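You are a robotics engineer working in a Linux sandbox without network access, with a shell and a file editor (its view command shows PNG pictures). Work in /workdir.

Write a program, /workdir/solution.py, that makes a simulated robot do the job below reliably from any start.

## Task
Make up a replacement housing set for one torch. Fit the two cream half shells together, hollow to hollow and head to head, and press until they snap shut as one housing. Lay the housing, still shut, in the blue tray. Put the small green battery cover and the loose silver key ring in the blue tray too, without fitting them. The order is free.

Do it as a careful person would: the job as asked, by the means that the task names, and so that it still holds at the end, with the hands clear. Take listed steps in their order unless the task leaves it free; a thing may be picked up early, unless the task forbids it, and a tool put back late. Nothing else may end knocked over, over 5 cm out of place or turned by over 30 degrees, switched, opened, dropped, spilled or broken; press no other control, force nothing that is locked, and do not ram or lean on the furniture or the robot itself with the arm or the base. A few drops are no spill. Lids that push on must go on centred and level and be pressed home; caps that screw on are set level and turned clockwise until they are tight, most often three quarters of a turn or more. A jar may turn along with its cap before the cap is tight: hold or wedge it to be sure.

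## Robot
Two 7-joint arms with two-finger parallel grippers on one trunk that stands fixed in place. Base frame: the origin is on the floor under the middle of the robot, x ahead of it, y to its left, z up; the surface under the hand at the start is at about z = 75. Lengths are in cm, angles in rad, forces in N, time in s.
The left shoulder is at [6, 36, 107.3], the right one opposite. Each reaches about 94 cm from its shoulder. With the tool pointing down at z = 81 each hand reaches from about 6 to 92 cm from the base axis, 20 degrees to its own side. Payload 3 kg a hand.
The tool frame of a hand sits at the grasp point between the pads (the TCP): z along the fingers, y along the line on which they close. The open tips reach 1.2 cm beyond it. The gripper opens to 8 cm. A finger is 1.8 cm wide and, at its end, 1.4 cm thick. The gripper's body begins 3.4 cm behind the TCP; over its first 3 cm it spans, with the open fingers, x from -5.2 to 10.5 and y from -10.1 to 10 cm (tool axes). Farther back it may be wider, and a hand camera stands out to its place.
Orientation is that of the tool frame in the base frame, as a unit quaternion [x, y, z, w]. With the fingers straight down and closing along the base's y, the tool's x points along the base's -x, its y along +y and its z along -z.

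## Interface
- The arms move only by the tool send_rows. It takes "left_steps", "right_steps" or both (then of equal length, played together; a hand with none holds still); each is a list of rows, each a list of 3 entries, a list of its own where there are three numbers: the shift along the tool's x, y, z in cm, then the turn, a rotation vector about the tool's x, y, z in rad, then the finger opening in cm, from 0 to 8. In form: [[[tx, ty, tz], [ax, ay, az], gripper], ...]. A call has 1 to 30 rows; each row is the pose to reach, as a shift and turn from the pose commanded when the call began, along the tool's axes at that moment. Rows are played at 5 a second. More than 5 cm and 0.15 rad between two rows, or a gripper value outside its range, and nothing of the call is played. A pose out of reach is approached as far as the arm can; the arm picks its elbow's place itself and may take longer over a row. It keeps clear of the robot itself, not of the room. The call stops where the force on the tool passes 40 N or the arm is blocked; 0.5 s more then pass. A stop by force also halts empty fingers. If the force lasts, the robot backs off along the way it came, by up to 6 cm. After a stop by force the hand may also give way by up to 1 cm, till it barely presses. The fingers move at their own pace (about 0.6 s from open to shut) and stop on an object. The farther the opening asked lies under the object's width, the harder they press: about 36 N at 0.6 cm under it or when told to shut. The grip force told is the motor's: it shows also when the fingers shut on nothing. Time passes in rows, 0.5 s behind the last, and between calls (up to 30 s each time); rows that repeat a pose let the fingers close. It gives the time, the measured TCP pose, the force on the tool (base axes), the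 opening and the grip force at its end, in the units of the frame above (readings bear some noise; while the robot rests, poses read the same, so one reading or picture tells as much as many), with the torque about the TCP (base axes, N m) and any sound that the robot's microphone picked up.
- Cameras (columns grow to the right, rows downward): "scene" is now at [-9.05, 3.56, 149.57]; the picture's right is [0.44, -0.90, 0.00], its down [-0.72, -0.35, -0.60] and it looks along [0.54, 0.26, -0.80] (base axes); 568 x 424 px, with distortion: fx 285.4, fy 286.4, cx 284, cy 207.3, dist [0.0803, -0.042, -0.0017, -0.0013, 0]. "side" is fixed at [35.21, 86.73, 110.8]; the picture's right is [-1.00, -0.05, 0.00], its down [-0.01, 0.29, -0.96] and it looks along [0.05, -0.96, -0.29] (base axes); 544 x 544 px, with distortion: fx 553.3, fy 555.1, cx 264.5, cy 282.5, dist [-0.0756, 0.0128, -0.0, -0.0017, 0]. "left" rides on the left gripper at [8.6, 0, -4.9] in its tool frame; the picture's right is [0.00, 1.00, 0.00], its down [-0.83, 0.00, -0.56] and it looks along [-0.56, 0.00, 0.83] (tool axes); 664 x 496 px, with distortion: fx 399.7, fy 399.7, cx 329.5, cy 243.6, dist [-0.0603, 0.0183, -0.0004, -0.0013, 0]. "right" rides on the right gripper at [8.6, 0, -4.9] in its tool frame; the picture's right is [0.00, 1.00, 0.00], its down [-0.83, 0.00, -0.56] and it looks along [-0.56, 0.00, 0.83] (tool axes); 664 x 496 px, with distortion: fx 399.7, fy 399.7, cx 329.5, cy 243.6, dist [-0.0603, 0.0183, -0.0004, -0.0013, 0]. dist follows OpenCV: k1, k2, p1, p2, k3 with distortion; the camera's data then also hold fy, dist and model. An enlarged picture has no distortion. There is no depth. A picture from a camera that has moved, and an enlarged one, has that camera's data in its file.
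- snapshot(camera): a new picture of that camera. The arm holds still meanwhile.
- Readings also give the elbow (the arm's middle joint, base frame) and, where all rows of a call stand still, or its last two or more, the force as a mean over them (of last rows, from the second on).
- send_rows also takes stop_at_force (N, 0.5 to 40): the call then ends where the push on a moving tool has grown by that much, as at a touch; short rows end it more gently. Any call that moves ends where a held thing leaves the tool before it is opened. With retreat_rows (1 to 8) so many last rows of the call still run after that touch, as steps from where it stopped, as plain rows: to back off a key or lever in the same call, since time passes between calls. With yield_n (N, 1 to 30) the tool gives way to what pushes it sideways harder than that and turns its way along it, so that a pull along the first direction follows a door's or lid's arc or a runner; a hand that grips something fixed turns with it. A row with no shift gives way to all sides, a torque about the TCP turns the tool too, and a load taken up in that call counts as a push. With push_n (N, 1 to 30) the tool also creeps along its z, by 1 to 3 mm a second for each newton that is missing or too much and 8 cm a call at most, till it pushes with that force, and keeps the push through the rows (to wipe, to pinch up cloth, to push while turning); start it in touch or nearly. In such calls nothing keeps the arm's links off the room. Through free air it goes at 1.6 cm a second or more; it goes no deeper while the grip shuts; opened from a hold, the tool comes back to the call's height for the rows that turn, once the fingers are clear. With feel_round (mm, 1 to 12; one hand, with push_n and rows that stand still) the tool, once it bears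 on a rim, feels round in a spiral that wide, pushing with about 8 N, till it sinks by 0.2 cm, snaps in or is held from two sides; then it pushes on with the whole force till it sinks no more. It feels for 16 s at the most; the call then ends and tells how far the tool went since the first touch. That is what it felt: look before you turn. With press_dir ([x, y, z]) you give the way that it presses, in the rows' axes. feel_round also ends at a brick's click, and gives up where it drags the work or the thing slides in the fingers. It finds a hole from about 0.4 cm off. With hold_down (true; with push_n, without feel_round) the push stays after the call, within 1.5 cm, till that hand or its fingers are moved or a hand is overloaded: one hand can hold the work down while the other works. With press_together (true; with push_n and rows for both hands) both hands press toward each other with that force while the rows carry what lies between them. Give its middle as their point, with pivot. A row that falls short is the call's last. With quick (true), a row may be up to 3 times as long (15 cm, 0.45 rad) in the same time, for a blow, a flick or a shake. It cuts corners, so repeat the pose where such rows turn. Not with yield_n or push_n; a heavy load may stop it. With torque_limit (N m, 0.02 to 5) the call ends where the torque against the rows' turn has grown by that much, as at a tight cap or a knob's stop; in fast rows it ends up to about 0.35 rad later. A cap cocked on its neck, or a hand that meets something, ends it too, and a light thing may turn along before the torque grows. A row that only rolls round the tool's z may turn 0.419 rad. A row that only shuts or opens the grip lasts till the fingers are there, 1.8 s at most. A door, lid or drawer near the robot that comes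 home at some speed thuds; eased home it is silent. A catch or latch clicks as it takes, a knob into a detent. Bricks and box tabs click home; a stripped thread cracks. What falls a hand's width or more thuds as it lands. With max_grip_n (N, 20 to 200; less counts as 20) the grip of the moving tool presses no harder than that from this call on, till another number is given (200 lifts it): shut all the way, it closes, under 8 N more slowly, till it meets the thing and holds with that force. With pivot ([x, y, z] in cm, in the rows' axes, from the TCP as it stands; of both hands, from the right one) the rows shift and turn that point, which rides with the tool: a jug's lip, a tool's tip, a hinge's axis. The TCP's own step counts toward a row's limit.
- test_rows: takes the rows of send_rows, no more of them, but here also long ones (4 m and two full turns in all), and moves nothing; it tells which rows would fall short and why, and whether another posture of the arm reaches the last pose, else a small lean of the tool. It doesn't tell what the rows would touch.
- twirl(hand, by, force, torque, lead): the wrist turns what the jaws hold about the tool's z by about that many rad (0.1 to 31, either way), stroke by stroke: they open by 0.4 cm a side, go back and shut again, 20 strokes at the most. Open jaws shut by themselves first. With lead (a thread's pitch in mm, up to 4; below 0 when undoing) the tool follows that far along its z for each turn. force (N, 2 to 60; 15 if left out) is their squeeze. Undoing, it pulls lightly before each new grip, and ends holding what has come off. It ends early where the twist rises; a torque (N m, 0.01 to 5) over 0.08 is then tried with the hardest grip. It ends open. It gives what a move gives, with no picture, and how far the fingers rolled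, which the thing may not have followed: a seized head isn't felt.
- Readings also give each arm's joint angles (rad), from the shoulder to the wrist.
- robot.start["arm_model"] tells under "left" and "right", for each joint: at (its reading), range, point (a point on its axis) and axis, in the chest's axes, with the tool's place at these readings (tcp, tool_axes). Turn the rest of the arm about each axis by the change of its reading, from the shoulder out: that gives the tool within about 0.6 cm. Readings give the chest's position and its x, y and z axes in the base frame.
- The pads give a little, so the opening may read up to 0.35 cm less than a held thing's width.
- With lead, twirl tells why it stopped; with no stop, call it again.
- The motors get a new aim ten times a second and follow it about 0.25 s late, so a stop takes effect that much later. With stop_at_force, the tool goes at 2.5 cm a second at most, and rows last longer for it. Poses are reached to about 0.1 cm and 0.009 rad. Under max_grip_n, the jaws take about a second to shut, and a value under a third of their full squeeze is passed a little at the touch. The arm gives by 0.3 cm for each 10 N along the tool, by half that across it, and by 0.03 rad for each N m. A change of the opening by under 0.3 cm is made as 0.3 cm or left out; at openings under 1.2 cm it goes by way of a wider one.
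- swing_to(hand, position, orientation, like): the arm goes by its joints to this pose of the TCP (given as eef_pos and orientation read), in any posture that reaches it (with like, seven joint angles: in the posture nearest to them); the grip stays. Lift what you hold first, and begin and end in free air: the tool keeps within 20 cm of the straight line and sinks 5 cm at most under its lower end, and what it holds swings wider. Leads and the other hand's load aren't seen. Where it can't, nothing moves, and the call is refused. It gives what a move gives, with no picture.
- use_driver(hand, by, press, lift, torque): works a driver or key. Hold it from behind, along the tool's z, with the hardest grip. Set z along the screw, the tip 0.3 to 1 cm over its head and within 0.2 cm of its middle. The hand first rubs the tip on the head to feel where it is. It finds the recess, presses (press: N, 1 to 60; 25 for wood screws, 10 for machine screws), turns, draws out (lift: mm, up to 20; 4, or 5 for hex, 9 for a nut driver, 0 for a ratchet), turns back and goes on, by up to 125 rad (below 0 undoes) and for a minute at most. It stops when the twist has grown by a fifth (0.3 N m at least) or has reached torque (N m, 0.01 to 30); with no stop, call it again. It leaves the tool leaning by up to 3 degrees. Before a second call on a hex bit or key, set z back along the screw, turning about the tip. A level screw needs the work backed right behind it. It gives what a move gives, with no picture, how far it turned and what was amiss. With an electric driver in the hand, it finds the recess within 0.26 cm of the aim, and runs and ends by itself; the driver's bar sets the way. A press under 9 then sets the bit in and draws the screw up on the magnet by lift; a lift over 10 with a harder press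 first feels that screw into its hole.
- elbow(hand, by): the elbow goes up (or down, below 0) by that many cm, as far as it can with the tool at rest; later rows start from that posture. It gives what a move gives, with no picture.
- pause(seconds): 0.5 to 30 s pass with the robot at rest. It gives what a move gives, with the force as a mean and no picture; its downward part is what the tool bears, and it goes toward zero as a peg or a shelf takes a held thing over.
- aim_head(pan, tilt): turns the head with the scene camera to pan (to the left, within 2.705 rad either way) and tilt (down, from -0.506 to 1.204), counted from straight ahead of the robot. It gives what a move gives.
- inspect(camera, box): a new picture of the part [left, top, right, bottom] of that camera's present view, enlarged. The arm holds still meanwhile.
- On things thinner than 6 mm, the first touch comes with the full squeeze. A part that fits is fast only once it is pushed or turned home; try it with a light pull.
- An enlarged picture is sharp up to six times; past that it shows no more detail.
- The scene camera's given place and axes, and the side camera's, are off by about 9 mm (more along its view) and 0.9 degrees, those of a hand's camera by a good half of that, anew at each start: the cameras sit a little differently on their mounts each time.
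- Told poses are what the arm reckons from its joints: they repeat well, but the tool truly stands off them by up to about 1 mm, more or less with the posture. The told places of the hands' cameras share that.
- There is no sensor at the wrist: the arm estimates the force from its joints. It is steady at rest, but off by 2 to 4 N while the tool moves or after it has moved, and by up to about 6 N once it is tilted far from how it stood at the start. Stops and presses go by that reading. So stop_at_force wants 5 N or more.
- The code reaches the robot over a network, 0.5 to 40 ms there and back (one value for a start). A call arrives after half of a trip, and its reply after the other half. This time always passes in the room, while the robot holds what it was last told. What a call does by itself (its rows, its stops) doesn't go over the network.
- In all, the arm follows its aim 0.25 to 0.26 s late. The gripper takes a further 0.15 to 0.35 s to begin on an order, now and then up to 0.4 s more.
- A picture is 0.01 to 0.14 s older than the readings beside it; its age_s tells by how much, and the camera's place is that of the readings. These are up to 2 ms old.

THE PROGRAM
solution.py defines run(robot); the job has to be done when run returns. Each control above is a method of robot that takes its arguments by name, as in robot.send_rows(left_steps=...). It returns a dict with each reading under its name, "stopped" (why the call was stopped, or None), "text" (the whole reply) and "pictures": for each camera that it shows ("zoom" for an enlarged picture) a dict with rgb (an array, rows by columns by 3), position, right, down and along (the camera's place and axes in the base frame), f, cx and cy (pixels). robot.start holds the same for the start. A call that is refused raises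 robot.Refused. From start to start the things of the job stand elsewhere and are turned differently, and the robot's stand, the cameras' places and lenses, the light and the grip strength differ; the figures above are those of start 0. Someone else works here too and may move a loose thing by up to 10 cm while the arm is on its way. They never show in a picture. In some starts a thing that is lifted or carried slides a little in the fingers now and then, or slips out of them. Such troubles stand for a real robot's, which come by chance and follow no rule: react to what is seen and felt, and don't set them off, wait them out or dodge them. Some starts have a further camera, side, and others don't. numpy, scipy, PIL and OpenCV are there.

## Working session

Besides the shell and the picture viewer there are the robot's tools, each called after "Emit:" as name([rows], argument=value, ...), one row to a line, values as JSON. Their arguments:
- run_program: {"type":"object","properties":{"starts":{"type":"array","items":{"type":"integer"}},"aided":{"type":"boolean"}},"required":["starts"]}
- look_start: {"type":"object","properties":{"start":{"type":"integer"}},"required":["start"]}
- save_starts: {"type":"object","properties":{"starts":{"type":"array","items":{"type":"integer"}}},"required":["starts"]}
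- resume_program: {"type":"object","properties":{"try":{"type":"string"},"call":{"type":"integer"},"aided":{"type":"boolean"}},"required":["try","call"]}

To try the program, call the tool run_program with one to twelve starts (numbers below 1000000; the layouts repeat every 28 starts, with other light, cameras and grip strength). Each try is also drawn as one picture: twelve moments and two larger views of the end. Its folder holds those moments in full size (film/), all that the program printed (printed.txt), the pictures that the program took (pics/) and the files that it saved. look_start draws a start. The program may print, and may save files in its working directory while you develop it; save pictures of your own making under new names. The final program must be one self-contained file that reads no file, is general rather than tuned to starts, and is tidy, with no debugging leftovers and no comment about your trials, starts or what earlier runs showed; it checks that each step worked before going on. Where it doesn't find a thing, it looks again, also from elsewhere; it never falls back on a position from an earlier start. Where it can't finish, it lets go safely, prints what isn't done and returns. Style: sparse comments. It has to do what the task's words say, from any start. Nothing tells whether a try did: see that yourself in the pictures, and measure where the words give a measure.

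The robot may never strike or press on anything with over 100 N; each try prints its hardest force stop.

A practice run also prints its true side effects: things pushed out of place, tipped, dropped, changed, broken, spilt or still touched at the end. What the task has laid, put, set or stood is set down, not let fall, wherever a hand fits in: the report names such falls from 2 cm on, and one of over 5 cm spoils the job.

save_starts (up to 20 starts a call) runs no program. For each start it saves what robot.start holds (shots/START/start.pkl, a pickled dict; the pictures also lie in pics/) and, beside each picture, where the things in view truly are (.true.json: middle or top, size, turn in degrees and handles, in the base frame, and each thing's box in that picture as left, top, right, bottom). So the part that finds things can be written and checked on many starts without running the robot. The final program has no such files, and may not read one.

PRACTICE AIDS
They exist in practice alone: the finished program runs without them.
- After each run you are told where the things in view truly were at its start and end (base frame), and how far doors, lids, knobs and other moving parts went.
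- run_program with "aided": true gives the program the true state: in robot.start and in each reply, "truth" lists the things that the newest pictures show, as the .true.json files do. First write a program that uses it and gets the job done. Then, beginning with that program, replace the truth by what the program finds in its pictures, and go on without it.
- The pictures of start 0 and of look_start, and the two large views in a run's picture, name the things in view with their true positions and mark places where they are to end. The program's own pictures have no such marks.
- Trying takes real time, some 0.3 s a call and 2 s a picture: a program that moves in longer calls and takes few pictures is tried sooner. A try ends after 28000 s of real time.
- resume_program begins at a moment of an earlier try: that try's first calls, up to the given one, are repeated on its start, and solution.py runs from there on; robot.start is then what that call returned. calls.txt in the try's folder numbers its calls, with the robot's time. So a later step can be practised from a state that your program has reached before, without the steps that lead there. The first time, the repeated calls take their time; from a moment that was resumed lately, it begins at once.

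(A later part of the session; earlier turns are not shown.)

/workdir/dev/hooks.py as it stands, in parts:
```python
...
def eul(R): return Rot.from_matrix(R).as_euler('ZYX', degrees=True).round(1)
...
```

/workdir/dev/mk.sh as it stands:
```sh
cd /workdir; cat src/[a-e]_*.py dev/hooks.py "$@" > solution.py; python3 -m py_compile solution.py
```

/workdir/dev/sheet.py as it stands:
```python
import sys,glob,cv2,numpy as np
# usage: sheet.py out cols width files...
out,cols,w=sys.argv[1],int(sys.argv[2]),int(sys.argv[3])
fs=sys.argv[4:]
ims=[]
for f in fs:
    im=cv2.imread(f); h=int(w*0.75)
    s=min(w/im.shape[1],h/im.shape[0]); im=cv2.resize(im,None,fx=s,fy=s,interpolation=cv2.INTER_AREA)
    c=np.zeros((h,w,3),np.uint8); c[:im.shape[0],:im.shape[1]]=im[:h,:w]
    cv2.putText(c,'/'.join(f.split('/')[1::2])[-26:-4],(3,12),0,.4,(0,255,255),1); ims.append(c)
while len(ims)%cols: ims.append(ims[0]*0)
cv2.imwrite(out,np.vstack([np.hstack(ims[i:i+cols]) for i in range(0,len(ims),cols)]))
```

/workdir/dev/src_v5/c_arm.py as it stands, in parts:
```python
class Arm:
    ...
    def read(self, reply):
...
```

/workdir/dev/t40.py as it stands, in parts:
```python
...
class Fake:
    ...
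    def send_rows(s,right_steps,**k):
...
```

Emit:
run_program(starts=[260,261,262,263,264,265,266,267,268,269,270,271])

```text
start 260: the program ran to its end; ended at 623 s after 341 calls; force stops 0; side effects: upper shell on the floor; picture: runs/053_start260/film.png
truly, at the start (base frame, cm): lower shell middle [34.9, -20.2, 75.7], turned 59.0 degrees; blue parts tray top [40.5, 24.1, 75.3], turned 76.0 degrees; battery cover middle [64.9, -10.0, 75.2], turned -140.0 degrees; blue parts tray middle [40.5, 24.1, 77.0], turned 76.0 degrees; key ring middle [64.0, -23.2, 75.1], turned 138.0 degrees; press lever middle [68.9, 21.2, 100.2], turned to -0.0 degrees (shut 0.0, open 100.0); press ram middle [74.0, 17.0, 91.0], slid to -0.0 (shut 0.0, open 5.2); screw jar middle [61.0, 36.0, 78.0], turned 90.0 degrees; torch button middle [68.0, 31.2, 76.4], slid to -0.0 (shut 0.0, open 0.1); light module middle [73.4, -26.1, 75.7], turned -131.0 degrees; torch middle [69.0, 32.0, 76.2], turned 159.0 degrees; steel parts dish middle [45.0, 42.0, 76.7], turned 90.0 degrees; light module middle [73.1, -32.0, 75.5], turned -96.0 degrees; light module middle [76.6, -27.7, 75.7], turned -106.0 degrees; light module middle [77.3, -30.5, 75.7], turned 59.0 degrees; light module middle [77.0, -35.9, 75.5], turned -80.0 degrees
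truly, at the end (base frame, cm): lower shell middle [34.5, -17.9, 75.8], turned -159.0 degrees; blue parts tray top [40.6, 24.1, 75.3], turned 76.0 degrees; battery cover middle [41.5, 23.7, 75.6], turned -104.0 degrees; blue parts tray middle [40.6, 24.1, 77.0], turned 76.0 degrees; key ring middle [37.0, 25.2, 75.5], turned -139.0 degrees; steel parts dish middle [45.0, 42.0, 76.7], turned 90.0 degrees; screw jar middle [61.0, 36.0, 78.0], turned 90.0 degrees; press lever middle [68.9, 21.2, 100.2], turned to -0.0 degrees (shut 0.0, open 100.0); torch button middle [68.0, 31.2, 76.4], slid to -0.0 (shut 0.0, open 0.1); torch middle [69.0, 32.0, 76.2], turned 159.0 degrees; press ram middle [74.0, 17.0, 91.0], slid to -0.0 (shut 0.0, open 5.2); pliers middle [44.9, 53.8, 75.8], turned 180.0 degrees; kitchen scale middle [71.0, 49.0, 75.9], turned 90.0 degrees
truly, parts that move: press lever turns from 0 (shut) to 100 (open) degrees: -0 at the start, -0 to -0 on the way, -0 at the end; press ram slides from 0 (shut) to 52 (open) mm: -0 at the start, -0 to -0 on the way, -0 at the end; torch button slides from 0 (shut) to 1 (open) mm: -0 at the start, -0 to -0 on the way, -0 at the end; module switch slides from 0 (shut) to 0 (open) mm: -0 at the start, -0 to -0 on the way, -0 at the end
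Trying again: the upper is not held
Trying again: the upper is not to be found
Trying again: the upper is not to be found
Trying again: stopped in row 7 (right hand): the held thing left the tool; the commanded pose is now the measured one
Trying again: the upper is not to be found
Trying again: the upper is not to be found
Not done: the halves are not snapped together.
Not done: the housing is not seen in the tray.

start 261: the program ran to its end; ended at 262 s after 155 calls; force stops 0; side effects: none; picture: runs/053_start261/film.png
truly, at the start (base frame, cm): lower shell middle [54.8, 8.6, 75.7], turned -2.0 degrees; blue parts tray top [40.5, 28.4, 75.3], turned -102.0 degrees; battery cover middle [59.8, -5.0, 75.2], turned -128.0 degrees; blue parts tray middle [40.5, 28.4, 77.0], turned -102.0 degrees; key ring middle [67.1, -12.3, 75.1], turned 108.0 degrees; press lever middle [68.9, 26.2, 100.2], turned to -0.0 degrees (shut 0.0, open 100.0); press ram middle [74.0, 22.0, 91.0], slid to -0.0 (shut 0.0, open 5.2); screw jar middle [61.0, 41.0, 78.0], turned 90.0 degrees; torch button middle [68.0, 36.2, 76.4], slid to -0.0 (shut 0.0, open 0.1); steel parts dish middle [45.0, 47.0, 76.7], turned 90.0 degrees; torch middle [69.0, 37.0, 76.2], turned 159.0 degrees; light module middle [73.4, -21.1, 75.7], turned -131.0 degrees; light module middle [76.6, -22.7, 75.7], turned -106.0 degrees; light module middle [73.1, -27.0, 75.5], turned -96.0 degrees; light module middle [77.3, -25.5, 75.7], turned 59.0 degrees; light module middle [83.0, -21.3, 75.8], turned -68.0 degrees
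truly, at the end (base frame, cm): lower shell middle [41.8, 25.2, 76.1], turned -11.0 degrees; blue parts tray top [40.5, 28.4, 75.3], turned -102.0 degrees; battery cover middle [44.9, 30.8, 75.6], turned -102.0 degrees; blue parts tray middle [40.5, 28.4, 77.0], turned -102.0 degrees; key ring middle [39.0, 31.6, 75.7], turned 16.0 degrees; mating upper half middle [41.9, 25.7, 77.2], turned -11.0 degrees; steel parts dish middle [45.0, 47.0, 76.7], turned 90.0 degrees; screw jar middle [61.0, 41.0, 78.0], turned 90.0 degrees; press lever middle [68.9, 26.2, 100.2], turned to -0.0 degrees (shut 0.0, open 100.0); torch button middle [68.0, 36.2, 76.4], slid to -0.0 (shut 0.0, open 0.1); torch middle [69.0, 37.0, 76.2], turned 159.0 degrees; press ram middle [74.0, 22.0, 91.0], slid to -0.0 (shut 0.0, open 5.2); pliers middle [44.9, 58.8, 75.8], turned 180.0 degrees; kitchen scale middle [71.0, 54.0, 75.9], turned 90.0 degrees
truly, parts that move: press lever turns from 0 (shut) to 100 (open) degrees: -0 at the start, -0 to -0 on the way, -0 at the end; press ram slides from 0 (shut) to 52 (open) mm: -0 at the start, -0 to -0 on the way, -0 at the end; torch button slides from 0 (shut) to 1 (open) mm: -0 at the start, -0 to -0 on the way, -0 at the end; tester power slider slides from 0 (shut) to 10 (open) mm: 0 at the start, 0 to 0 on the way, 0 at the end; module switch slides from 0 (shut) to 0 (open) mm: -0 at the start, -0 to -0 on the way, -0 at the end
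Trying again: stopped in row 16 (right hand): the held thing left the tool; the commanded pose is now the measured one
Trying again: stopped in row 3 (right hand): the held thing left the tool; the commanded pose is now the measured one
Trying again: stopped in row 3 (right hand): the held thing left the tool; the commanded pose is now the measured one

start 262: the program ran to its end; ended at 211 s after 121 calls; force stops 0; side effects: none; picture: runs/053_start262/film.png
truly, at the start (base frame, cm): lower shell middle [57.7, -27.4, 75.7], turned 104.0 degrees; blue parts tray top [55.0, 23.5, 75.3], turned -119.0 degrees; battery cover middle [65.8, -11.5, 75.2], turned 2.0 degrees; blue parts tray middle [55.0, 23.5, 77.0], turned -119.0 degrees; key ring middle [73.4, -11.8, 75.1], turned 145.0 degrees; press lever middle [73.9, 31.2, 100.2], turned to -0.0 degrees (shut 0.0, open 100.0); press ram middle [79.0, 27.0, 91.0], slid to -0.0 (shut 0.0, open 5.2); screw jar middle [66.0, 46.0, 78.0], turned 90.0 degrees; mating upper half middle [57.8, 2.0, 75.7], turned 90.0 degrees; light module middle [78.1, -21.9, 75.5], turned -96.0 degrees; torch middle [74.0, 42.0, 76.2], turned 159.0 degrees; light module middle [78.4, -16.1, 75.7], turned -131.0 degrees; steel parts dish middle [50.0, 52.0, 76.7], turned 90.0 degrees; torch middle [77.8, -40.2, 76.2], turned 64.0 degrees; light module middle [82.0, -25.9, 75.5], turned -80.0 degrees; light module middle [82.3, -20.5, 75.7], turned 59.0 degrees
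truly, at the end (base frame, cm): lower shell middle [54.0, 20.1, 76.1], turned 151.0 degrees; blue parts tray top [54.9, 23.5, 75.3], turned -119.0 degrees; battery cover middle [51.3, 29.0, 75.6], turned -155.0 degrees; blue parts tray middle [54.9, 23.5, 77.0], turned -119.0 degrees; key ring middle [48.4, 23.8, 75.5], turned 131.0 degrees; mating upper half middle [53.8, 19.7, 77.2], turned 151.0 degrees; press lever middle [73.9, 31.2, 100.2], turned to -0.0 degrees (shut 0.0, open 100.0); press ram middle [79.0, 27.0, 91.0], slid to -0.0 (shut 0.0, open 5.2); screw jar middle [66.0, 46.0, 78.0], turned 90.0 degrees; torch middle [74.0, 42.0, 76.2], turned 159.0 degrees; steel parts dish middle [50.0, 52.0, 76.7], turned 90.0 degrees; tester power slider middle [90.3, 44.9, 81.7], slid to 0.0 (shut 0.0, open 1.0); light tester middle [96.0, 42.0, 78.1], turned 90.0 degrees; kitchen scale middle [76.0, 59.0, 75.9], turned 90.0 degrees; pliers middle [49.9, 63.8, 75.8], turned -180.0 degrees
truly, parts that move: press lever turns from 0 (shut) to 100 (open) degrees: -0 at the start, -0 to -0 on the way, -0 at the end; press ram slides from 0 (shut) to 52 (open) mm: -0 at the start, -0 to -0 on the way, -0 at the end; torch button slides from 0 (shut) to 1 (open) mm: -0 at the start, -0 to -0 on the way, -0 at the end; tester power slider slides from 0 (shut) to 10 (open) mm: 0 at the start, 0 to 0 on the way, 0 at the end; module switch slides from 0 (shut) to 0 (open) mm: -0 at the start, -0 to -0 on the way, -0 at the end
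Trying again: stopped in row 23 (right hand): the held thing left the tool; the commanded pose is now the measured one

start 263: the program ran to its end; ended at 177 s after 108 calls; force stops 0; side effects: none; picture: runs/053_start263/film.png
truly, at the start (base frame, cm): lower shell middle [57.5, -16.6, 75.7], turned -40.0 degrees; blue parts tray top [52.6, 13.2, 75.3], turned 46.0 degrees; battery cover middle [64.8, -6.8, 75.2], turned -77.0 degrees; blue parts tray middle [52.6, 13.2, 77.0], turned 46.0 degrees; key ring middle [71.1, -11.1, 75.1], turned 139.0 degrees; press lever middle [73.9, 21.2, 100.2], turned to -0.0 degrees (shut 0.0, open 100.0); press ram middle [79.0, 17.0, 91.0], slid to -0.0 (shut 0.0, open 5.2); steel parts dish middle [50.0, 42.0, 76.7], turned 90.0 degrees; screw jar middle [66.0, 36.0, 78.0], turned 90.0 degrees; light module middle [78.4, -26.1, 75.7], turned -131.0 degrees; light module middle [78.1, -32.0, 75.5], turned -96.0 degrees; mating upper half middle [57.8, -8.0, 75.7], turned 90.0 degrees; light module middle [81.6, -27.7, 75.7], turned -106.0 degrees; light module middle [82.3, -30.5, 75.7], turned 59.0 degrees; light module middle [82.0, -35.9, 75.5], turned -80.0 degrees; torch middle [74.0, 32.0, 76.2], turned 159.0 degrees
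truly, at the end (base frame, cm): lower shell middle [52.2, 10.1, 76.1], turned -43.0 degrees; blue parts tray top [52.6, 13.3, 75.3], turned 47.0 degrees; battery cover middle [50.9, 17.8, 75.6], turned -45.0 degrees; blue parts tray middle [52.6, 13.3, 77.0], turned 47.0 degrees; key ring middle [56.0, 14.0, 75.5], turned 101.0 degrees; mating upper half middle [52.5, 10.4, 77.2], turned -43.0 degrees; press lever middle [73.9, 21.2, 100.2], turned to -0.0 degrees (shut 0.0, open 100.0); press ram middle [79.0, 17.0, 91.0], slid to -0.0 (shut 0.0, open 5.2); screw jar middle [66.0, 36.0, 78.0], turned 90.0 degrees; torch middle [74.0, 32.0, 76.2], turned 159.0 degrees; steel parts dish middle [50.0, 42.0, 76.7], turned 90.0 degrees; pliers middle [49.9, 53.8, 75.8], turned 180.0 degrees; tester power slider middle [90.3, 34.9, 81.7], slid to 0.0 (shut 0.0, open 1.0)
truly, parts that move: press lever turns from 0 (shut) to 100 (open) degrees: -0 at the start, -0 to -0 on the way, -0 at the end; press ram slides from 0 (shut) to 52 (open) mm: -0 at the start, -0 to -0 on the way, -0 at the end; torch button slides from 0 (shut) to 1 (open) mm: -0 at the start, -0 to -0 on the way, -0 at the end; tester power slider slides from 0 (shut) to 10 (open) mm: 0 at the start, 0 to 0 on the way, 0 at the end

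start 264: the program ran to its end; ended at 223 s after 138 calls; force stops 0; side effects: none; picture: runs/053_start264/film.png
truly, at the start (base frame, cm): lower shell middle [32.6, -16.2, 75.7], turned -26.0 degrees; blue parts tray top [44.5, 15.5, 75.3], turned 7.0 degrees; battery cover middle [55.8, -19.3, 75.2], turned 28.0 degrees; blue parts tray middle [44.5, 15.5, 77.0], turned 7.0 degrees; key ring middle [58.9, -32.0, 75.1], turned 80.0 degrees; press lever middle [63.9, 26.2, 100.2], turned to -0.0 degrees (shut 0.0, open 100.0); press ram middle [69.0, 22.0, 91.0], slid to -0.0 (shut 0.0, open 5.2); light module middle [68.1, -27.0, 75.5], turned -96.0 degrees; light module middle [68.4, -21.1, 75.7], turned -131.0 degrees; light module middle [72.0, -30.9, 75.5], turned -80.0 degrees; light module middle [72.3, -25.5, 75.7], turned 59.0 degrees; light module middle [71.6, -22.7, 75.7], turned -106.0 degrees; torch middle [67.8, -45.2, 76.2], turned 64.0 degrees; light module middle [76.5, -27.5, 75.7], turned -95.0 degrees; light module middle [76.3, -23.7, 75.7], turned -144.0 degrees; light module middle [77.7, -35.7, 75.7], turned -17.0 degrees
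truly, at the end (base frame, cm): lower shell middle [47.8, 14.1, 76.1], turned -83.0 degrees; blue parts tray top [44.5, 15.6, 75.3], turned 7.0 degrees; battery cover middle [41.9, 19.1, 75.6], turned 97.0 degrees; blue parts tray middle [44.5, 15.6, 77.0], turned 7.0 degrees; key ring middle [42.2, 12.4, 75.5], turned -151.0 degrees; mating upper half middle [47.9, 14.2, 77.3], turned -83.0 degrees; press lever middle [63.9, 26.2, 100.2], turned to -0.0 degrees (shut 0.0, open 100.0); press ram middle [69.0, 22.0, 91.0], slid to -0.0 (shut 0.0, open 5.2); screw jar middle [56.0, 41.0, 78.0], turned 90.0 degrees; torch button middle [63.0, 36.2, 76.4], slid to -0.0 (shut 0.0, open 0.1); torch middle [64.0, 37.0, 76.2], turned 159.0 degrees; steel parts dish middle [40.0, 47.0, 76.7], turned 90.0 degrees; pliers middle [39.9, 58.8, 75.8], turned 180.0 degrees; tester power slider middle [80.3, 39.9, 81.7], slid to 0.0 (shut 0.0, open 1.0); light tester middle [86.0, 37.0, 78.1], turned 90.0 degrees
truly, parts that move: press lever turns from 0 (shut) to 100 (open) degrees: -0 at the start, -0 to -0 on the way, -0 at the end; press ram slides from 0 (shut) to 52 (open) mm: -0 at the start, -0 to -0 on the way, -0 at the end; torch button slides from 0 (shut) to 1 (open) mm: -0 at the start, -0 to -0 on the way, -0 at the end; tester power slider slides from 0 (shut) to 10 (open) mm: 0 at the start, 0 to 0 on the way, 0 at the end; module switch slides from 0 (shut) to 0 (open) mm: -0 at the start, -0 to -0 on the way, -0 at the end
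Trying again: stopped in row 13 (right hand): the held thing left the tool; the commanded pose is now the measured one
Trying again: stopped in row 3 (right hand): the held thing left the tool; the commanded pose is now the measured one

start 265: the program ran to its end; ended at 174 s after 103 calls; force stops 0; side effects: none; picture: runs/053_start265/film.png
truly, at the start (base frame, cm): lower shell middle [51.2, -18.5, 75.7], turned 134.0 degrees; blue parts tray top [42.7, 24.8, 75.3], turned 88.0 degrees; battery cover middle [68.2, -6.5, 75.2], turned 136.0 degrees; blue parts tray middle [42.7, 24.8, 77.0], turned 88.0 degrees; key ring middle [63.6, -4.5, 75.1], turned -99.0 degrees; press lever middle [68.9, 26.2, 100.2], turned to -0.0 degrees (shut 0.0, open 100.0); press ram middle [74.0, 22.0, 91.0], slid to -0.0 (shut 0.0, open 5.2); torch button middle [68.0, 36.2, 76.4], slid to -0.0 (shut 0.0, open 0.1); torch middle [69.0, 37.0, 76.2], turned 159.0 degrees; screw jar middle [61.0, 41.0, 78.0], turned 90.0 degrees; tester power slider middle [85.3, 39.9, 81.7], slid to 0.0 (shut 0.0, open 1.0); mating upper half middle [52.8, -3.0, 75.7], turned 90.0 degrees; light tester middle [91.0, 37.0, 78.1], turned 90.0 degrees; light module middle [73.4, -21.1, 75.7], turned -131.0 degrees; light module middle [73.1, -27.0, 75.5], turned -96.0 degrees; light module middle [76.6, -22.7, 75.7], turned -106.0 degrees
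truly, at the end (base frame, cm): lower shell middle [43.6, 21.2, 76.1], turned 179.0 degrees; blue parts tray top [42.7, 24.8, 75.3], turned 88.0 degrees; battery cover middle [38.7, 27.0, 75.6], turned 88.0 degrees; blue parts tray middle [42.7, 24.8, 77.0], turned 88.0 degrees; key ring middle [45.8, 27.7, 75.5], turned -50.0 degrees; mating upper half middle [43.6, 20.8, 77.2], turned 179.0 degrees; steel parts dish middle [45.0, 47.0, 76.7], turned 90.0 degrees; press lever middle [68.9, 26.2, 100.2], turned to -0.0 degrees (shut 0.0, open 100.0); screw jar middle [61.0, 41.0, 78.0], turned 90.0 degrees; torch button middle [68.0, 36.2, 76.4], slid to -0.0 (shut 0.0, open 0.1); press ram middle [74.0, 22.0, 91.0], slid to -0.0 (shut 0.0, open 5.2); torch middle [69.0, 37.0, 76.2], turned 159.0 degrees; pliers middle [44.9, 58.8, 75.8], turned 180.0 degrees; kitchen scale middle [71.0, 54.0, 75.9], turned 90.0 degrees
truly, parts that move: press lever turns from 0 (shut) to 100 (open) degrees: -0 at the start, -0 to -0 on the way, -0 at the end; press ram slides from 0 (shut) to 52 (open) mm: -0 at the start, -0 to -0 on the way, -0 at the end; torch button slides from 0 (shut) to 1 (open) mm: -0 at the start, -0 to -0 on the way, -0 at the end; tester power slider slides from 0 (shut) to 10 (open) mm: 0 at the start, 0 to 0 on the way, 0 at the end

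start 266: the program ran to its end; ended at 244 s after 159 calls; force stops 0; side effects: none; picture: runs/053_start266/film.png
truly, at the start (base frame, cm): lower shell middle [34.1, -11.4, 75.7], turned 44.0 degrees; blue parts tray top [36.9, 16.0, 75.3], turned -3.0 degrees; battery cover middle [62.9, 2.9, 75.2], turned 141.0 degrees; blue parts tray middle [36.9, 16.0, 77.0], turned -3.0 degrees; key ring middle [61.2, -4.8, 75.1], turned -114.0 degrees; press lever middle [68.9, 31.2, 100.2], turned to -0.0 degrees (shut 0.0, open 100.0); press ram middle [74.0, 27.0, 91.0], slid to -0.0 (shut 0.0, open 5.2); mating upper half middle [52.8, 2.0, 75.7], turned 90.0 degrees; light module middle [73.4, -16.1, 75.7], turned -131.0 degrees; light module middle [73.1, -21.9, 75.5], turned -96.0 degrees; light module middle [76.6, -17.7, 75.7], turned -106.0 degrees; light module middle [77.3, -20.5, 75.7], turned 59.0 degrees; light module middle [77.0, -25.9, 75.5], turned -80.0 degrees; screw jar middle [61.0, 46.0, 78.0], turned 90.0 degrees; light module middle [81.3, -18.7, 75.7], turned -144.0 degrees; light module middle [81.5, -22.5, 75.7], turned -95.0 degrees
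truly, at the end (base frame, cm): lower shell middle [39.3, 14.9, 76.0], turned 88.0 degrees; blue parts tray top [36.9, 16.1, 75.3], turned -3.0 degrees; battery cover middle [36.1, 20.7, 75.6], turned -91.0 degrees; blue parts tray middle [36.9, 16.1, 77.0], turned -3.0 degrees; key ring middle [34.7, 14.0, 75.5], turned -146.0 degrees; mating upper half middle [38.9, 14.9, 77.2], turned 88.0 degrees; press lever middle [68.9, 31.2, 100.2], turned to -0.0 degrees (shut 0.0, open 100.0); steel parts dish middle [45.0, 52.0, 76.7], turned 90.0 degrees; press ram middle [74.0, 27.0, 91.0], slid to -0.0 (shut 0.0, open 5.2); screw jar middle [61.0, 46.0, 78.0], turned 90.0 degrees; pliers middle [44.9, 63.8, 75.8], turned -180.0 degrees; torch middle [69.0, 42.0, 76.2], turned 159.0 degrees
truly, parts that move: press lever turns from 0 (shut) to 100 (open) degrees: -0 at the start, -0 to -0 on the way, -0 at the end; press ram slides from 0 (shut) to 52 (open) mm: -0 at the start, -0 to -0 on the way, -0 at the end; torch button slides from 0 (shut) to 1 (open) mm: -0 at the start, -0 to -0 on the way, -0 at the end
Trying again: stopped in row 3 (right hand): the held thing left the tool; the commanded pose is now the measured one
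Trying again: stopped in row 5 (right hand): the held thing left the tool; the commanded pose is now the measured one
Trying again: the cover is not held

start 267: the program ran to its end; ended at 204 s after 113 calls; force stops 0; side effects: none; picture: runs/053_start267/film.png
truly, at the start (base frame, cm): lower shell middle [29.9, -20.2, 75.7], turned -25.0 degrees; blue parts tray top [36.7, 17.4, 75.3], turned 143.0 degrees; battery cover middle [60.3, -17.3, 75.2], turned 18.0 degrees; blue parts tray middle [36.7, 17.4, 77.0], turned 143.0 degrees; key ring middle [60.3, -21.5, 75.1], turned -27.0 degrees; press lever middle [63.9, 26.2, 100.2], turned to -0.0 degrees (shut 0.0, open 100.0); press ram middle [69.0, 22.0, 91.0], slid to -0.0 (shut 0.0, open 5.2); torch middle [67.8, -45.2, 76.2], turned 64.0 degrees; light module middle [68.1, -26.9, 75.5], turned -96.0 degrees; light module middle [72.0, -30.9, 75.5], turned -80.0 degrees; torch button middle [69.2, -50.3, 76.4], slid to -0.0 (shut 0.0, open 0.1); light module middle [72.3, -25.5, 75.7], turned 59.0 degrees; torch middle [69.7, -51.4, 76.2], turned 54.0 degrees; light module middle [68.4, -21.1, 75.7], turned -131.0 degrees; light module middle [71.6, -22.7, 75.7], turned -106.0 degrees; light module middle [77.7, -35.7, 75.7], turned -17.0 degrees
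truly, at the end (base frame, cm): lower shell middle [34.0, 19.5, 76.1], turned 53.0 degrees; blue parts tray top [36.7, 17.4, 75.3], turned 143.0 degrees; battery cover middle [36.4, 12.6, 75.6], turned 143.0 degrees; blue parts tray middle [36.7, 17.4, 77.0], turned 143.0 degrees; key ring middle [40.1, 17.4, 75.5], turned -161.0 degrees; mating upper half middle [33.7, 19.8, 77.2], turned 53.0 degrees; press lever middle [63.9, 26.2, 100.2], turned to -0.0 degrees (shut 0.0, open 100.0); press ram middle [69.0, 22.0, 91.0], slid to -0.0 (shut 0.0, open 5.2); screw jar middle [56.0, 41.0, 78.0], turned 90.0 degrees; steel parts dish middle [40.0, 47.0, 76.7], turned 90.0 degrees; torch button middle [63.0, 36.3, 76.4], slid to -0.0 (shut 0.0, open 0.1); torch middle [64.0, 37.0, 76.2], turned 159.0 degrees; pliers middle [39.9, 58.8, 75.8], turned -180.0 degrees
truly, parts that move: press lever turns from 0 (shut) to 100 (open) degrees: -0 at the start, -0 to -0 on the way, -0 at the end; press ram slides from 0 (shut) to 52 (open) mm: -0 at the start, -0 to -0 on the way, -0 at the end; torch button slides from 0 (shut) to 1 (open) mm: -0 at the start, -0 to -0 on the way, -0 at the end; module switch slides from 0 (shut) to 0 (open) mm: -0 at the start, -0 to -0 on the way, -0 at the end

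start 268: the program ran to its end; ended at 178 s after 105 calls; force stops 0; side effects: none; picture: runs/053_start268/film.png
truly, at the start (base frame, cm): lower shell middle [36.0, -7.9, 75.7], turned 86.0 degrees; blue parts tray top [49.8, 13.6, 75.3], turned 179.0 degrees; battery cover middle [59.2, -6.3, 75.2], turned -76.0 degrees; blue parts tray middle [49.8, 13.6, 77.0], turned 179.0 degrees; key ring middle [67.2, -17.3, 75.1], turned 137.0 degrees; press lever middle [68.9, 21.2, 100.2], turned to -0.0 degrees (shut 0.0, open 100.0); press ram middle [74.0, 17.0, 91.0], slid to -0.0 (shut 0.0, open 5.2); mating upper half middle [52.8, -8.0, 75.7], turned 90.0 degrees; torch button middle [68.0, 31.3, 76.4], slid to -0.0 (shut 0.0, open 0.1); screw jar middle [61.0, 36.0, 78.0], turned 90.0 degrees; torch middle [69.0, 32.0, 76.2], turned 159.0 degrees; light module middle [73.4, -26.1, 75.7], turned -131.0 degrees; light module middle [73.1, -31.9, 75.5], turned -96.0 degrees; tester power slider middle [85.3, 34.9, 81.7], slid to 0.0 (shut 0.0, open 1.0); light module middle [76.6, -27.7, 75.7], turned -106.0 degrees; light module middle [77.3, -30.5, 75.7], turned 59.0 degrees
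truly, at the end (base frame, cm): lower shell middle [46.4, 11.8, 76.1], turned 90.0 degrees; blue parts tray top [49.9, 13.8, 75.3], turned 179.0 degrees; battery cover middle [47.8, 18.9, 75.6], turned -92.0 degrees; blue parts tray middle [49.9, 13.8, 77.0], turned 179.0 degrees; key ring middle [52.5, 10.6, 75.5], turned 55.0 degrees; mating upper half middle [45.9, 11.8, 77.2], turned 90.0 degrees; press lever middle [68.9, 21.2, 100.2], turned to -0.0 degrees (shut 0.0, open 100.0); press ram middle [74.0, 17.0, 91.0], slid to -0.0 (shut 0.0, open 5.2); screw jar middle [61.0, 36.0, 78.0], turned 90.0 degrees; torch button middle [68.0, 31.3, 76.4], slid to -0.0 (shut 0.0, open 0.1); torch middle [69.0, 32.0, 76.2], turned 159.0 degrees; steel parts dish middle [45.0, 42.0, 76.7], turned 90.0 degrees; pliers middle [44.9, 53.8, 75.8], turned -180.0 degrees; tester power slider middle [85.3, 34.9, 81.7], slid to 0.0 (shut 0.0, open 1.0); light tester middle [91.0, 32.0, 78.1], turned 90.0 degrees; kitchen scale middle [71.0, 49.0, 75.9], turned 90.0 degrees
truly, parts that move: press lever turns from 0 (shut) to 100 (open) degrees: -0 at the start, -0 to -0 on the way, -0 at the end; press ram slides from 0 (shut) to 52 (open) mm: -0 at the start, -0 to -0 on the way, -0 at the end; torch button slides from 0 (shut) to 1 (open) mm: -0 at the start, -0 to -0 on the way, -0 at the end; tester power slider slides from 0 (shut) to 10 (open) mm: 0 at the start, 0 to 0 on the way, 0 at the end

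start 269: the program ran to its end; ended at 385 s after 233 calls; force stops 0; side effects: none; picture: runs/053_start269/film.png
truly, at the start (base frame, cm): lower shell middle [45.6, -12.7, 75.7], turned 49.0 degrees; blue parts tray top [43.4, 17.0, 75.3], turned 110.0 degrees; battery cover middle [59.1, -22.9, 75.2], turned -94.0 degrees; blue parts tray middle [43.4, 17.0, 77.0], turned 110.0 degrees; key ring middle [60.1, -10.1, 75.1], turned -113.0 degrees; press lever middle [63.9, 26.2, 100.2], turned to -0.0 degrees (shut 0.0, open 100.0); press ram middle [69.0, 22.0, 91.0], slid to -0.0 (shut 0.0, open 5.2); light module middle [68.1, -27.0, 75.5], turned -96.0 degrees; light module middle [68.4, -21.1, 75.7], turned -131.0 degrees; light module middle [72.3, -25.5, 75.7], turned 59.0 degrees; light module middle [72.0, -30.9, 75.5], turned -80.0 degrees; torch button middle [63.0, 36.2, 76.4], slid to -0.0 (shut 0.0, open 0.1); light module middle [71.6, -22.7, 75.7], turned -106.0 degrees; torch middle [64.0, 37.0, 76.2], turned 159.0 degrees; screw jar middle [56.0, 41.0, 78.0], turned 90.0 degrees; light module middle [76.5, -27.5, 75.7], turned -95.0 degrees
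truly, at the end (base frame, cm): lower shell middle [44.2, 14.7, 76.1], turned 20.0 degrees; blue parts tray top [43.5, 17.1, 75.3], turned 110.0 degrees; battery cover middle [43.4, 20.5, 75.6], turned -71.0 degrees; blue parts tray middle [43.5, 17.1, 77.0], turned 110.0 degrees; key ring middle [38.6, 18.5, 75.7], turned 4.0 degrees; mating upper half middle [44.0, 15.2, 77.2], turned 20.0 degrees; press lever middle [63.9, 26.2, 100.2], turned to -0.0 degrees (shut 0.0, open 100.0); press ram middle [69.0, 22.0, 91.0], slid to -0.0 (shut 0.0, open 5.2); screw jar middle [56.0, 41.0, 78.0], turned 90.0 degrees; torch button middle [63.0, 36.2, 76.4], slid to -0.0 (shut 0.0, open 0.1); torch middle [64.0, 37.0, 76.2], turned 159.0 degrees; steel parts dish middle [40.0, 47.0, 76.7], turned 90.0 degrees; pliers middle [39.9, 58.8, 75.8], turned 180.0 degrees; tester power slider middle [80.3, 39.9, 81.7], slid to 0.0 (shut 0.0, open 1.0)
truly, parts that move: press lever turns from 0 (shut) to 100 (open) degrees: -0 at the start, -0 to -0 on the way, -0 at the end; press ram slides from 0 (shut) to 52 (open) mm: -0 at the start, -0 to -0 on the way, -0 at the end; torch button slides from 0 (shut) to 1 (open) mm: -0 at the start, -0 to -0 on the way, -0 at the end; tester power slider slides from 0 (shut) to 10 (open) mm: 0 at the start, 0 to 0 on the way, 0 at the end; module switch slides from 0 (shut) to 0 (open) mm: -0 at the start, -0 to -0 on the way, -0 at the end
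Trying again: stopped in row 10 (right hand): the held thing left the tool; the commanded pose is now the measured one
Trying again: stopped in row 3 (right hand): the held thing left the tool; the commanded pose is now the measured one
Trying again: the upper is not held
Trying again: stopped in row 12 (right hand): the force on the tool changed by as much as was asked; the commanded pose now lies on the row's line, as far along as the tool got
Trying again: stopped in row 12 (right hand): the held thing left the tool; the commanded pose is now the measured one
Trying again: stopped in row 5 (right hand): the held thing left the tool; the commanded pose is now the measured one
Trying again: stopped in row 4 (right hand): the held thing left the tool; the commanded pose is now the measured one

start 270: the program ran to its end; ended at 227 s after 139 calls; force stops 0; side effects: none; picture: runs/053_start270/film.png
truly, at the start (base frame, cm): lower shell middle [45.4, 1.8, 75.7], turned 71.0 degrees; blue parts tray top [39.3, 24.8, 75.3], turned 109.0 degrees; battery cover middle [60.2, -14.1, 75.2], turned 172.0 degrees; blue parts tray middle [39.3, 24.8, 77.0], turned 109.0 degrees; key ring middle [65.2, -27.0, 75.1], turned 121.0 degrees; press lever middle [68.9, 26.2, 100.2], turned to -0.0 degrees (shut 0.0, open 100.0); press ram middle [74.0, 22.0, 91.0], slid to -0.0 (shut 0.0, open 5.2); light module middle [73.1, -26.9, 75.5], turned -96.0 degrees; light module middle [73.4, -21.1, 75.7], turned -131.0 degrees; light module middle [77.3, -25.5, 75.7], turned 59.0 degrees; light module middle [76.6, -22.7, 75.7], turned -106.0 degrees; light module middle [77.0, -30.9, 75.5], turned -80.0 degrees; light module middle [81.5, -27.5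, 75.7], turned -95.0 degrees; light module middle [81.3, -23.7, 75.7], turned -144.0 degrees; screw jar middle [61.0, 41.0, 78.0], turned 90.0 degrees; light module middle [83.0, -21.3, 75.8], turned -68.0 degrees
truly, at the end (base frame, cm): lower shell middle [39.6, 27.8, 76.1], turned -160.0 degrees; blue parts tray top [39.7, 25.0, 75.3], turned 110.0 degrees; battery cover middle [39.5, 21.9, 75.6], turned -73.0 degrees; blue parts tray middle [39.7, 25.0, 77.0], turned 110.0 degrees; key ring middle [44.2, 23.4, 75.5], turned 7.0 degrees; mating upper half middle [39.8, 27.4, 77.2], turned -160.0 degrees; steel parts dish middle [45.0, 47.0, 76.7], turned 90.0 degrees; screw jar middle [61.0, 41.0, 78.0], turned 90.0 degrees; press lever middle [68.9, 26.2, 100.2], turned to -0.0 degrees (shut 0.0, open 100.0); torch button middle [68.0, 36.3, 76.4], slid to -0.0 (shut 0.0, open 0.1); press ram middle [74.0, 22.0, 91.0], slid to -0.0 (shut 0.0, open 5.2); torch middle [69.0, 37.0, 76.2], turned 159.0 degrees; pliers middle [44.9, 58.8, 75.8], turned -180.0 degrees
truly, parts that move: press lever turns from 0 (shut) to 100 (open) degrees: -0 at the start, -0 to -0 on the way, -0 at the end; press ram slides from 0 (shut) to 52 (open) mm: -0 at the start, -0 to -0 on the way, -0 at the end; torch button slides from 0 (shut) to 1 (open) mm: -0 at the start, -0 to -0 on the way, -0 at the end; module switch slides from 0 (shut) to 0 (open) mm: -0 at the start, -0 to -0 on the way, -0 at the end; tester power slider slides from 0 (shut) to 10 (open) mm: 0 at the start, 0 to 0 on the way, 0 at the end
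Trying again: stopped in row 9 (right hand): the held thing left the tool; the commanded pose is now the measured one
Trying again: stopped in row 8 (right hand): the held thing left the tool; the commanded pose is now the measured one

start 271: the program ran to its end; ended at 222 s after 135 calls; force stops 0; side effects: none; picture: runs/053_start271/film.png
truly, at the start (base frame, cm): lower shell middle [43.0, -6.3, 75.7], turned -127.0 degrees; blue parts tray top [45.3, 25.1, 75.3], turned 23.0 degrees; battery cover middle [64.0, -17.7, 75.2], turned 137.0 degrees; blue parts tray middle [45.3, 25.1, 77.0], turned 23.0 degrees; key ring middle [73.1, -15.6, 75.1], turned 118.0 degrees; press lever middle [73.9, 26.2, 100.2], turned to -0.0 degrees (shut 0.0, open 100.0); press ram middle [79.0, 22.0, 91.0], slid to -0.0 (shut 0.0, open 5.2); mating upper half middle [57.8, -3.0, 75.7], turned 90.0 degrees; screw jar middle [66.0, 41.0, 78.0], turned 90.0 degrees; torch button middle [73.0, 36.2, 76.4], slid to -0.0 (shut 0.0, open 0.1); steel parts dish middle [50.0, 47.0, 76.7], turned 90.0 degrees; torch middle [74.0, 37.0, 76.2], turned 159.0 degrees; light module middle [78.4, -21.1, 75.7], turned -131.0 degrees
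truly, at the end (base frame, cm): lower shell middle [48.9, 25.5, 76.1], turned -67.0 degrees; blue parts tray top [45.3, 25.1, 75.3], turned 23.0 degrees; battery cover middle [44.1, 20.1, 75.6], turned -157.0 degrees; blue parts tray middle [45.3, 25.1, 77.0], turned 23.0 degrees; key ring middle [42.3, 29.4, 75.5], turned 168.0 degrees; mating upper half middle [49.3, 25.7, 77.2], turned -67.0 degrees; steel parts dish middle [50.0, 47.0, 76.7], turned 90.0 degrees; screw jar middle [66.0, 41.0, 78.0], turned 90.0 degrees; press lever middle [73.9, 26.2, 100.2], turned to -0.0 degrees (shut 0.0, open 100.0); torch button middle [73.0, 36.2, 76.4], slid to -0.0 (shut 0.0, open 0.1); press ram middle [79.0, 22.0, 91.0], slid to -0.0 (shut 0.0, open 5.2); torch middle [74.0, 37.0, 76.2], turned 159.0 degrees; pliers middle [49.9, 58.8, 75.8], turned 180.0 degrees; kitchen scale middle [76.0, 54.0, 75.9], turned 90.0 degrees
truly, parts that move: press lever turns from 0 (shut) to 100 (open) degrees: -0 at the start, -0 to -0 on the way, -0 at the end; press ram slides from 0 (shut) to 52 (open) mm: -0 at the start, -0 to -0 on the way, -0 at the end; torch button slides from 0 (shut) to 1 (open) mm: -0 at the start, -0 to -0 on the way, -0 at the end; tester power slider slides from 0 (shut) to 10 (open) mm: 0 at the start, 0 to 0 on the way, 0 at the end; module switch slides from 0 (shut) to 0 (open) mm: -0 at the start, -0 to -0 on the way, -0 at the end
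Trying again: stopped in row 11 (right hand): the held thing left the tool; the commanded pose is now the measured one
```

```bash
cd /workdir; md5sum solution.py; sed -n 20,75p runs/053_start260/calls.txt | tr '\n' ';'; ls runs/053_start260/pics | grep png | head -40 | tr '\n' ' '; P=runs/053_start260/pics; python3 dev/sheet.py dev/m.png 4 330 $(ls $P/*.png | sed -n 13,28p)
```

```text
8b3554549843e5d8f9c5c0619d704d4a  solution.py
20 47.4 s send_rows;21 47.5 s snapshot;22 47.6 s inspect;23 47.7 s inspect;24 52.7 s send_rows;25 52.8 s snapshot;26 52.9 s inspect;27 55.3 s send_rows;28 55.3 s snapshot;29 55.5 s inspect;30 57.7 s send_rows;31 59.2 s send_rows;32 59.2 s inspect;33 61.0 s send_rows;34 61.9 s send_rows;35 62.9 s send_rows;36 63.8 s send_rows;37 64.7 s send_rows;38 67.5 s send_rows;39 68.4 s send_rows;40 71.1 s send_rows;41 73.0 s send_rows;42 74.0 s send_rows;43 76.9 s send_rows;44 76.9 s inspect;45 77.0 s inspect;46 78.2 s send_rows;47 79.1 s send_rows;48 80.1 s send_rows;49 81.0 s send_rows;50 81.9 s send_rows;51 82.8 s send_rows;52 85.2 s send_rows;53 87.3 s send_rows;54 89.5 s send_rows;55 91.6 s send_rows;56 93.7 s send_rows;57 96.3 s send_rows;58 97.6 s send_rows;59 98.3 s send_rows;60 99.8 s send_rows;61 101.6 s send_rows;62 101.6 s snapshot;63 101.8 s inspect;64 109.0 s send_rows;65 109.0 s snapshot;66 109.2 s inspect;67 112.3 s send_rows;68 116.5 s send_rows;69 116.5 s snapshot;70 119.9 s send_rows;71 119.9 s snapshot;72 122.8 s send_rows;73 122.9 s snapshot;74 125.6 s send_rows;75 125.7 s snapshot;000_left.png 000_right.png 000_scene.png 000_side.png 007_right.png 009_right.png 012_right.png 014_right.png 016_right.png 019_right.png 021_right.png 024_right.png 027_right.png 028_zoom.png 029_zoom.png 032_right.png 033_zoom.png 035_right.png 036_zoom.png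 040_zoom.png 055_zoom.png 056_zoom.png 077_right.png 078_zoom.png 081_right.png 082_zoom.png 086_right.png 088_right.png 091_right.png 093_right.png 095_right.png 098_right.png 100_right.png 101_zoom.png 104_right.png 105_zoom.png 110_right.png 112_right.png 114_right.png 117_right.png 
```

View /workdir/dev/m.png

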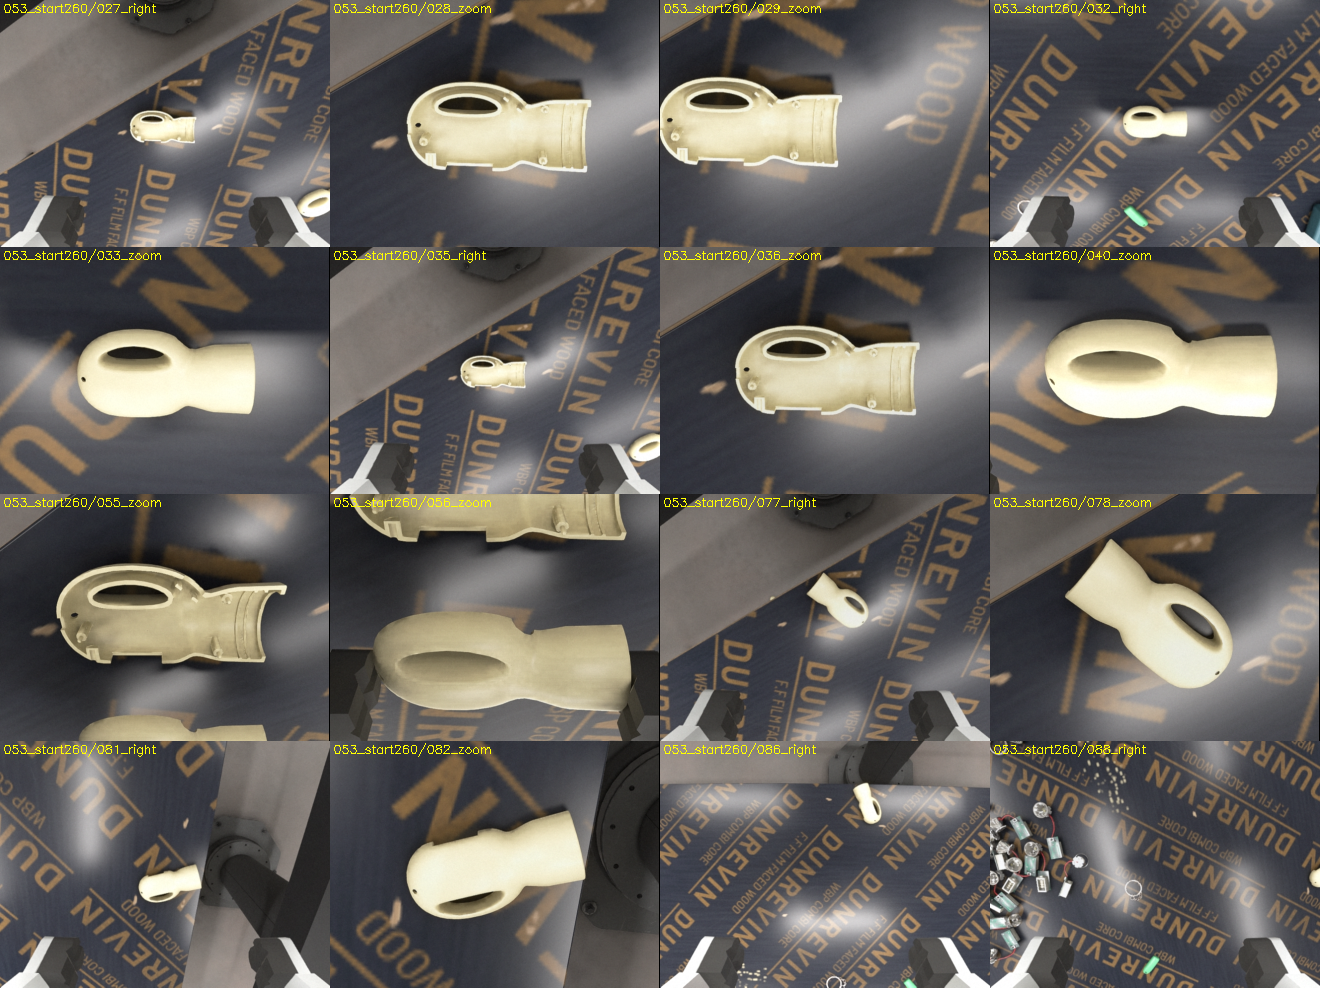

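View /workdir/runs/053_start260/film.png

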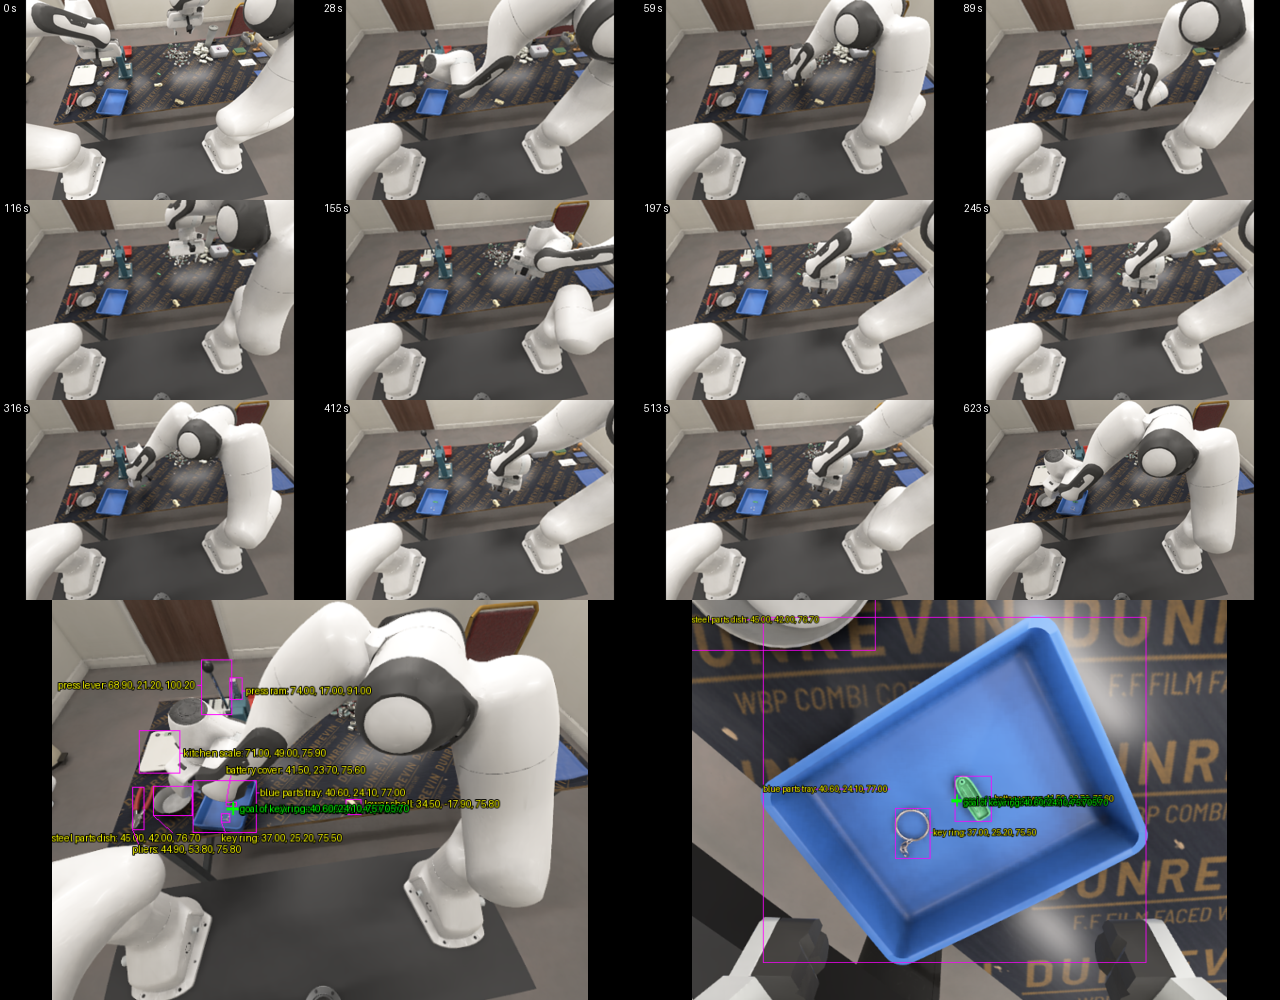

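```bash
cd /workdir && cat > dev/x_replay.py <<'E'

def run(robot):
    arm = Arm.__new__(Arm); arm.robot, arm.name, arm.heard, arm.opening = robot, 'right', '', 0
    arm.read(robot.start)
    def tell(tag, r=None):
        print(tag, arm.p.round(2), eul(arm.R), arm.force, arm.gap, arm.heard, (arm.stopped or '')[:90])
    tell('start')
    last = {}
    def send(**k):
        r = robot.send_rows(right_steps=[[[0, 0, 0], [0, 0, 0], 0]] * 8, **k); arm.read(r)
        print('   ', r['right_grasp_force'], r['right_ft_torque'], [l[:200] for l in r['text'].splitlines() if not l.startswith(('left', 'right_', 'chest', 'head ', 'time'))])
    for force in (10, 13, 16, 19, 22):
        send(push_n=force, max_grip_n=20 if force < 12 else 200)
        tell(force)
        r = robot.snapshot(camera='right')
        print('   ', [(t['name'], t['centre'], t['yaw'], t['tilt']) for t in r.get('truth', []) if 'shell' in t['name'] or 'half' in t['name']])
        if arm.gap < 5 or arm.heard: break
E
sh dev/mk.sh dev/x_replay.py
```

```text
(no output)
```

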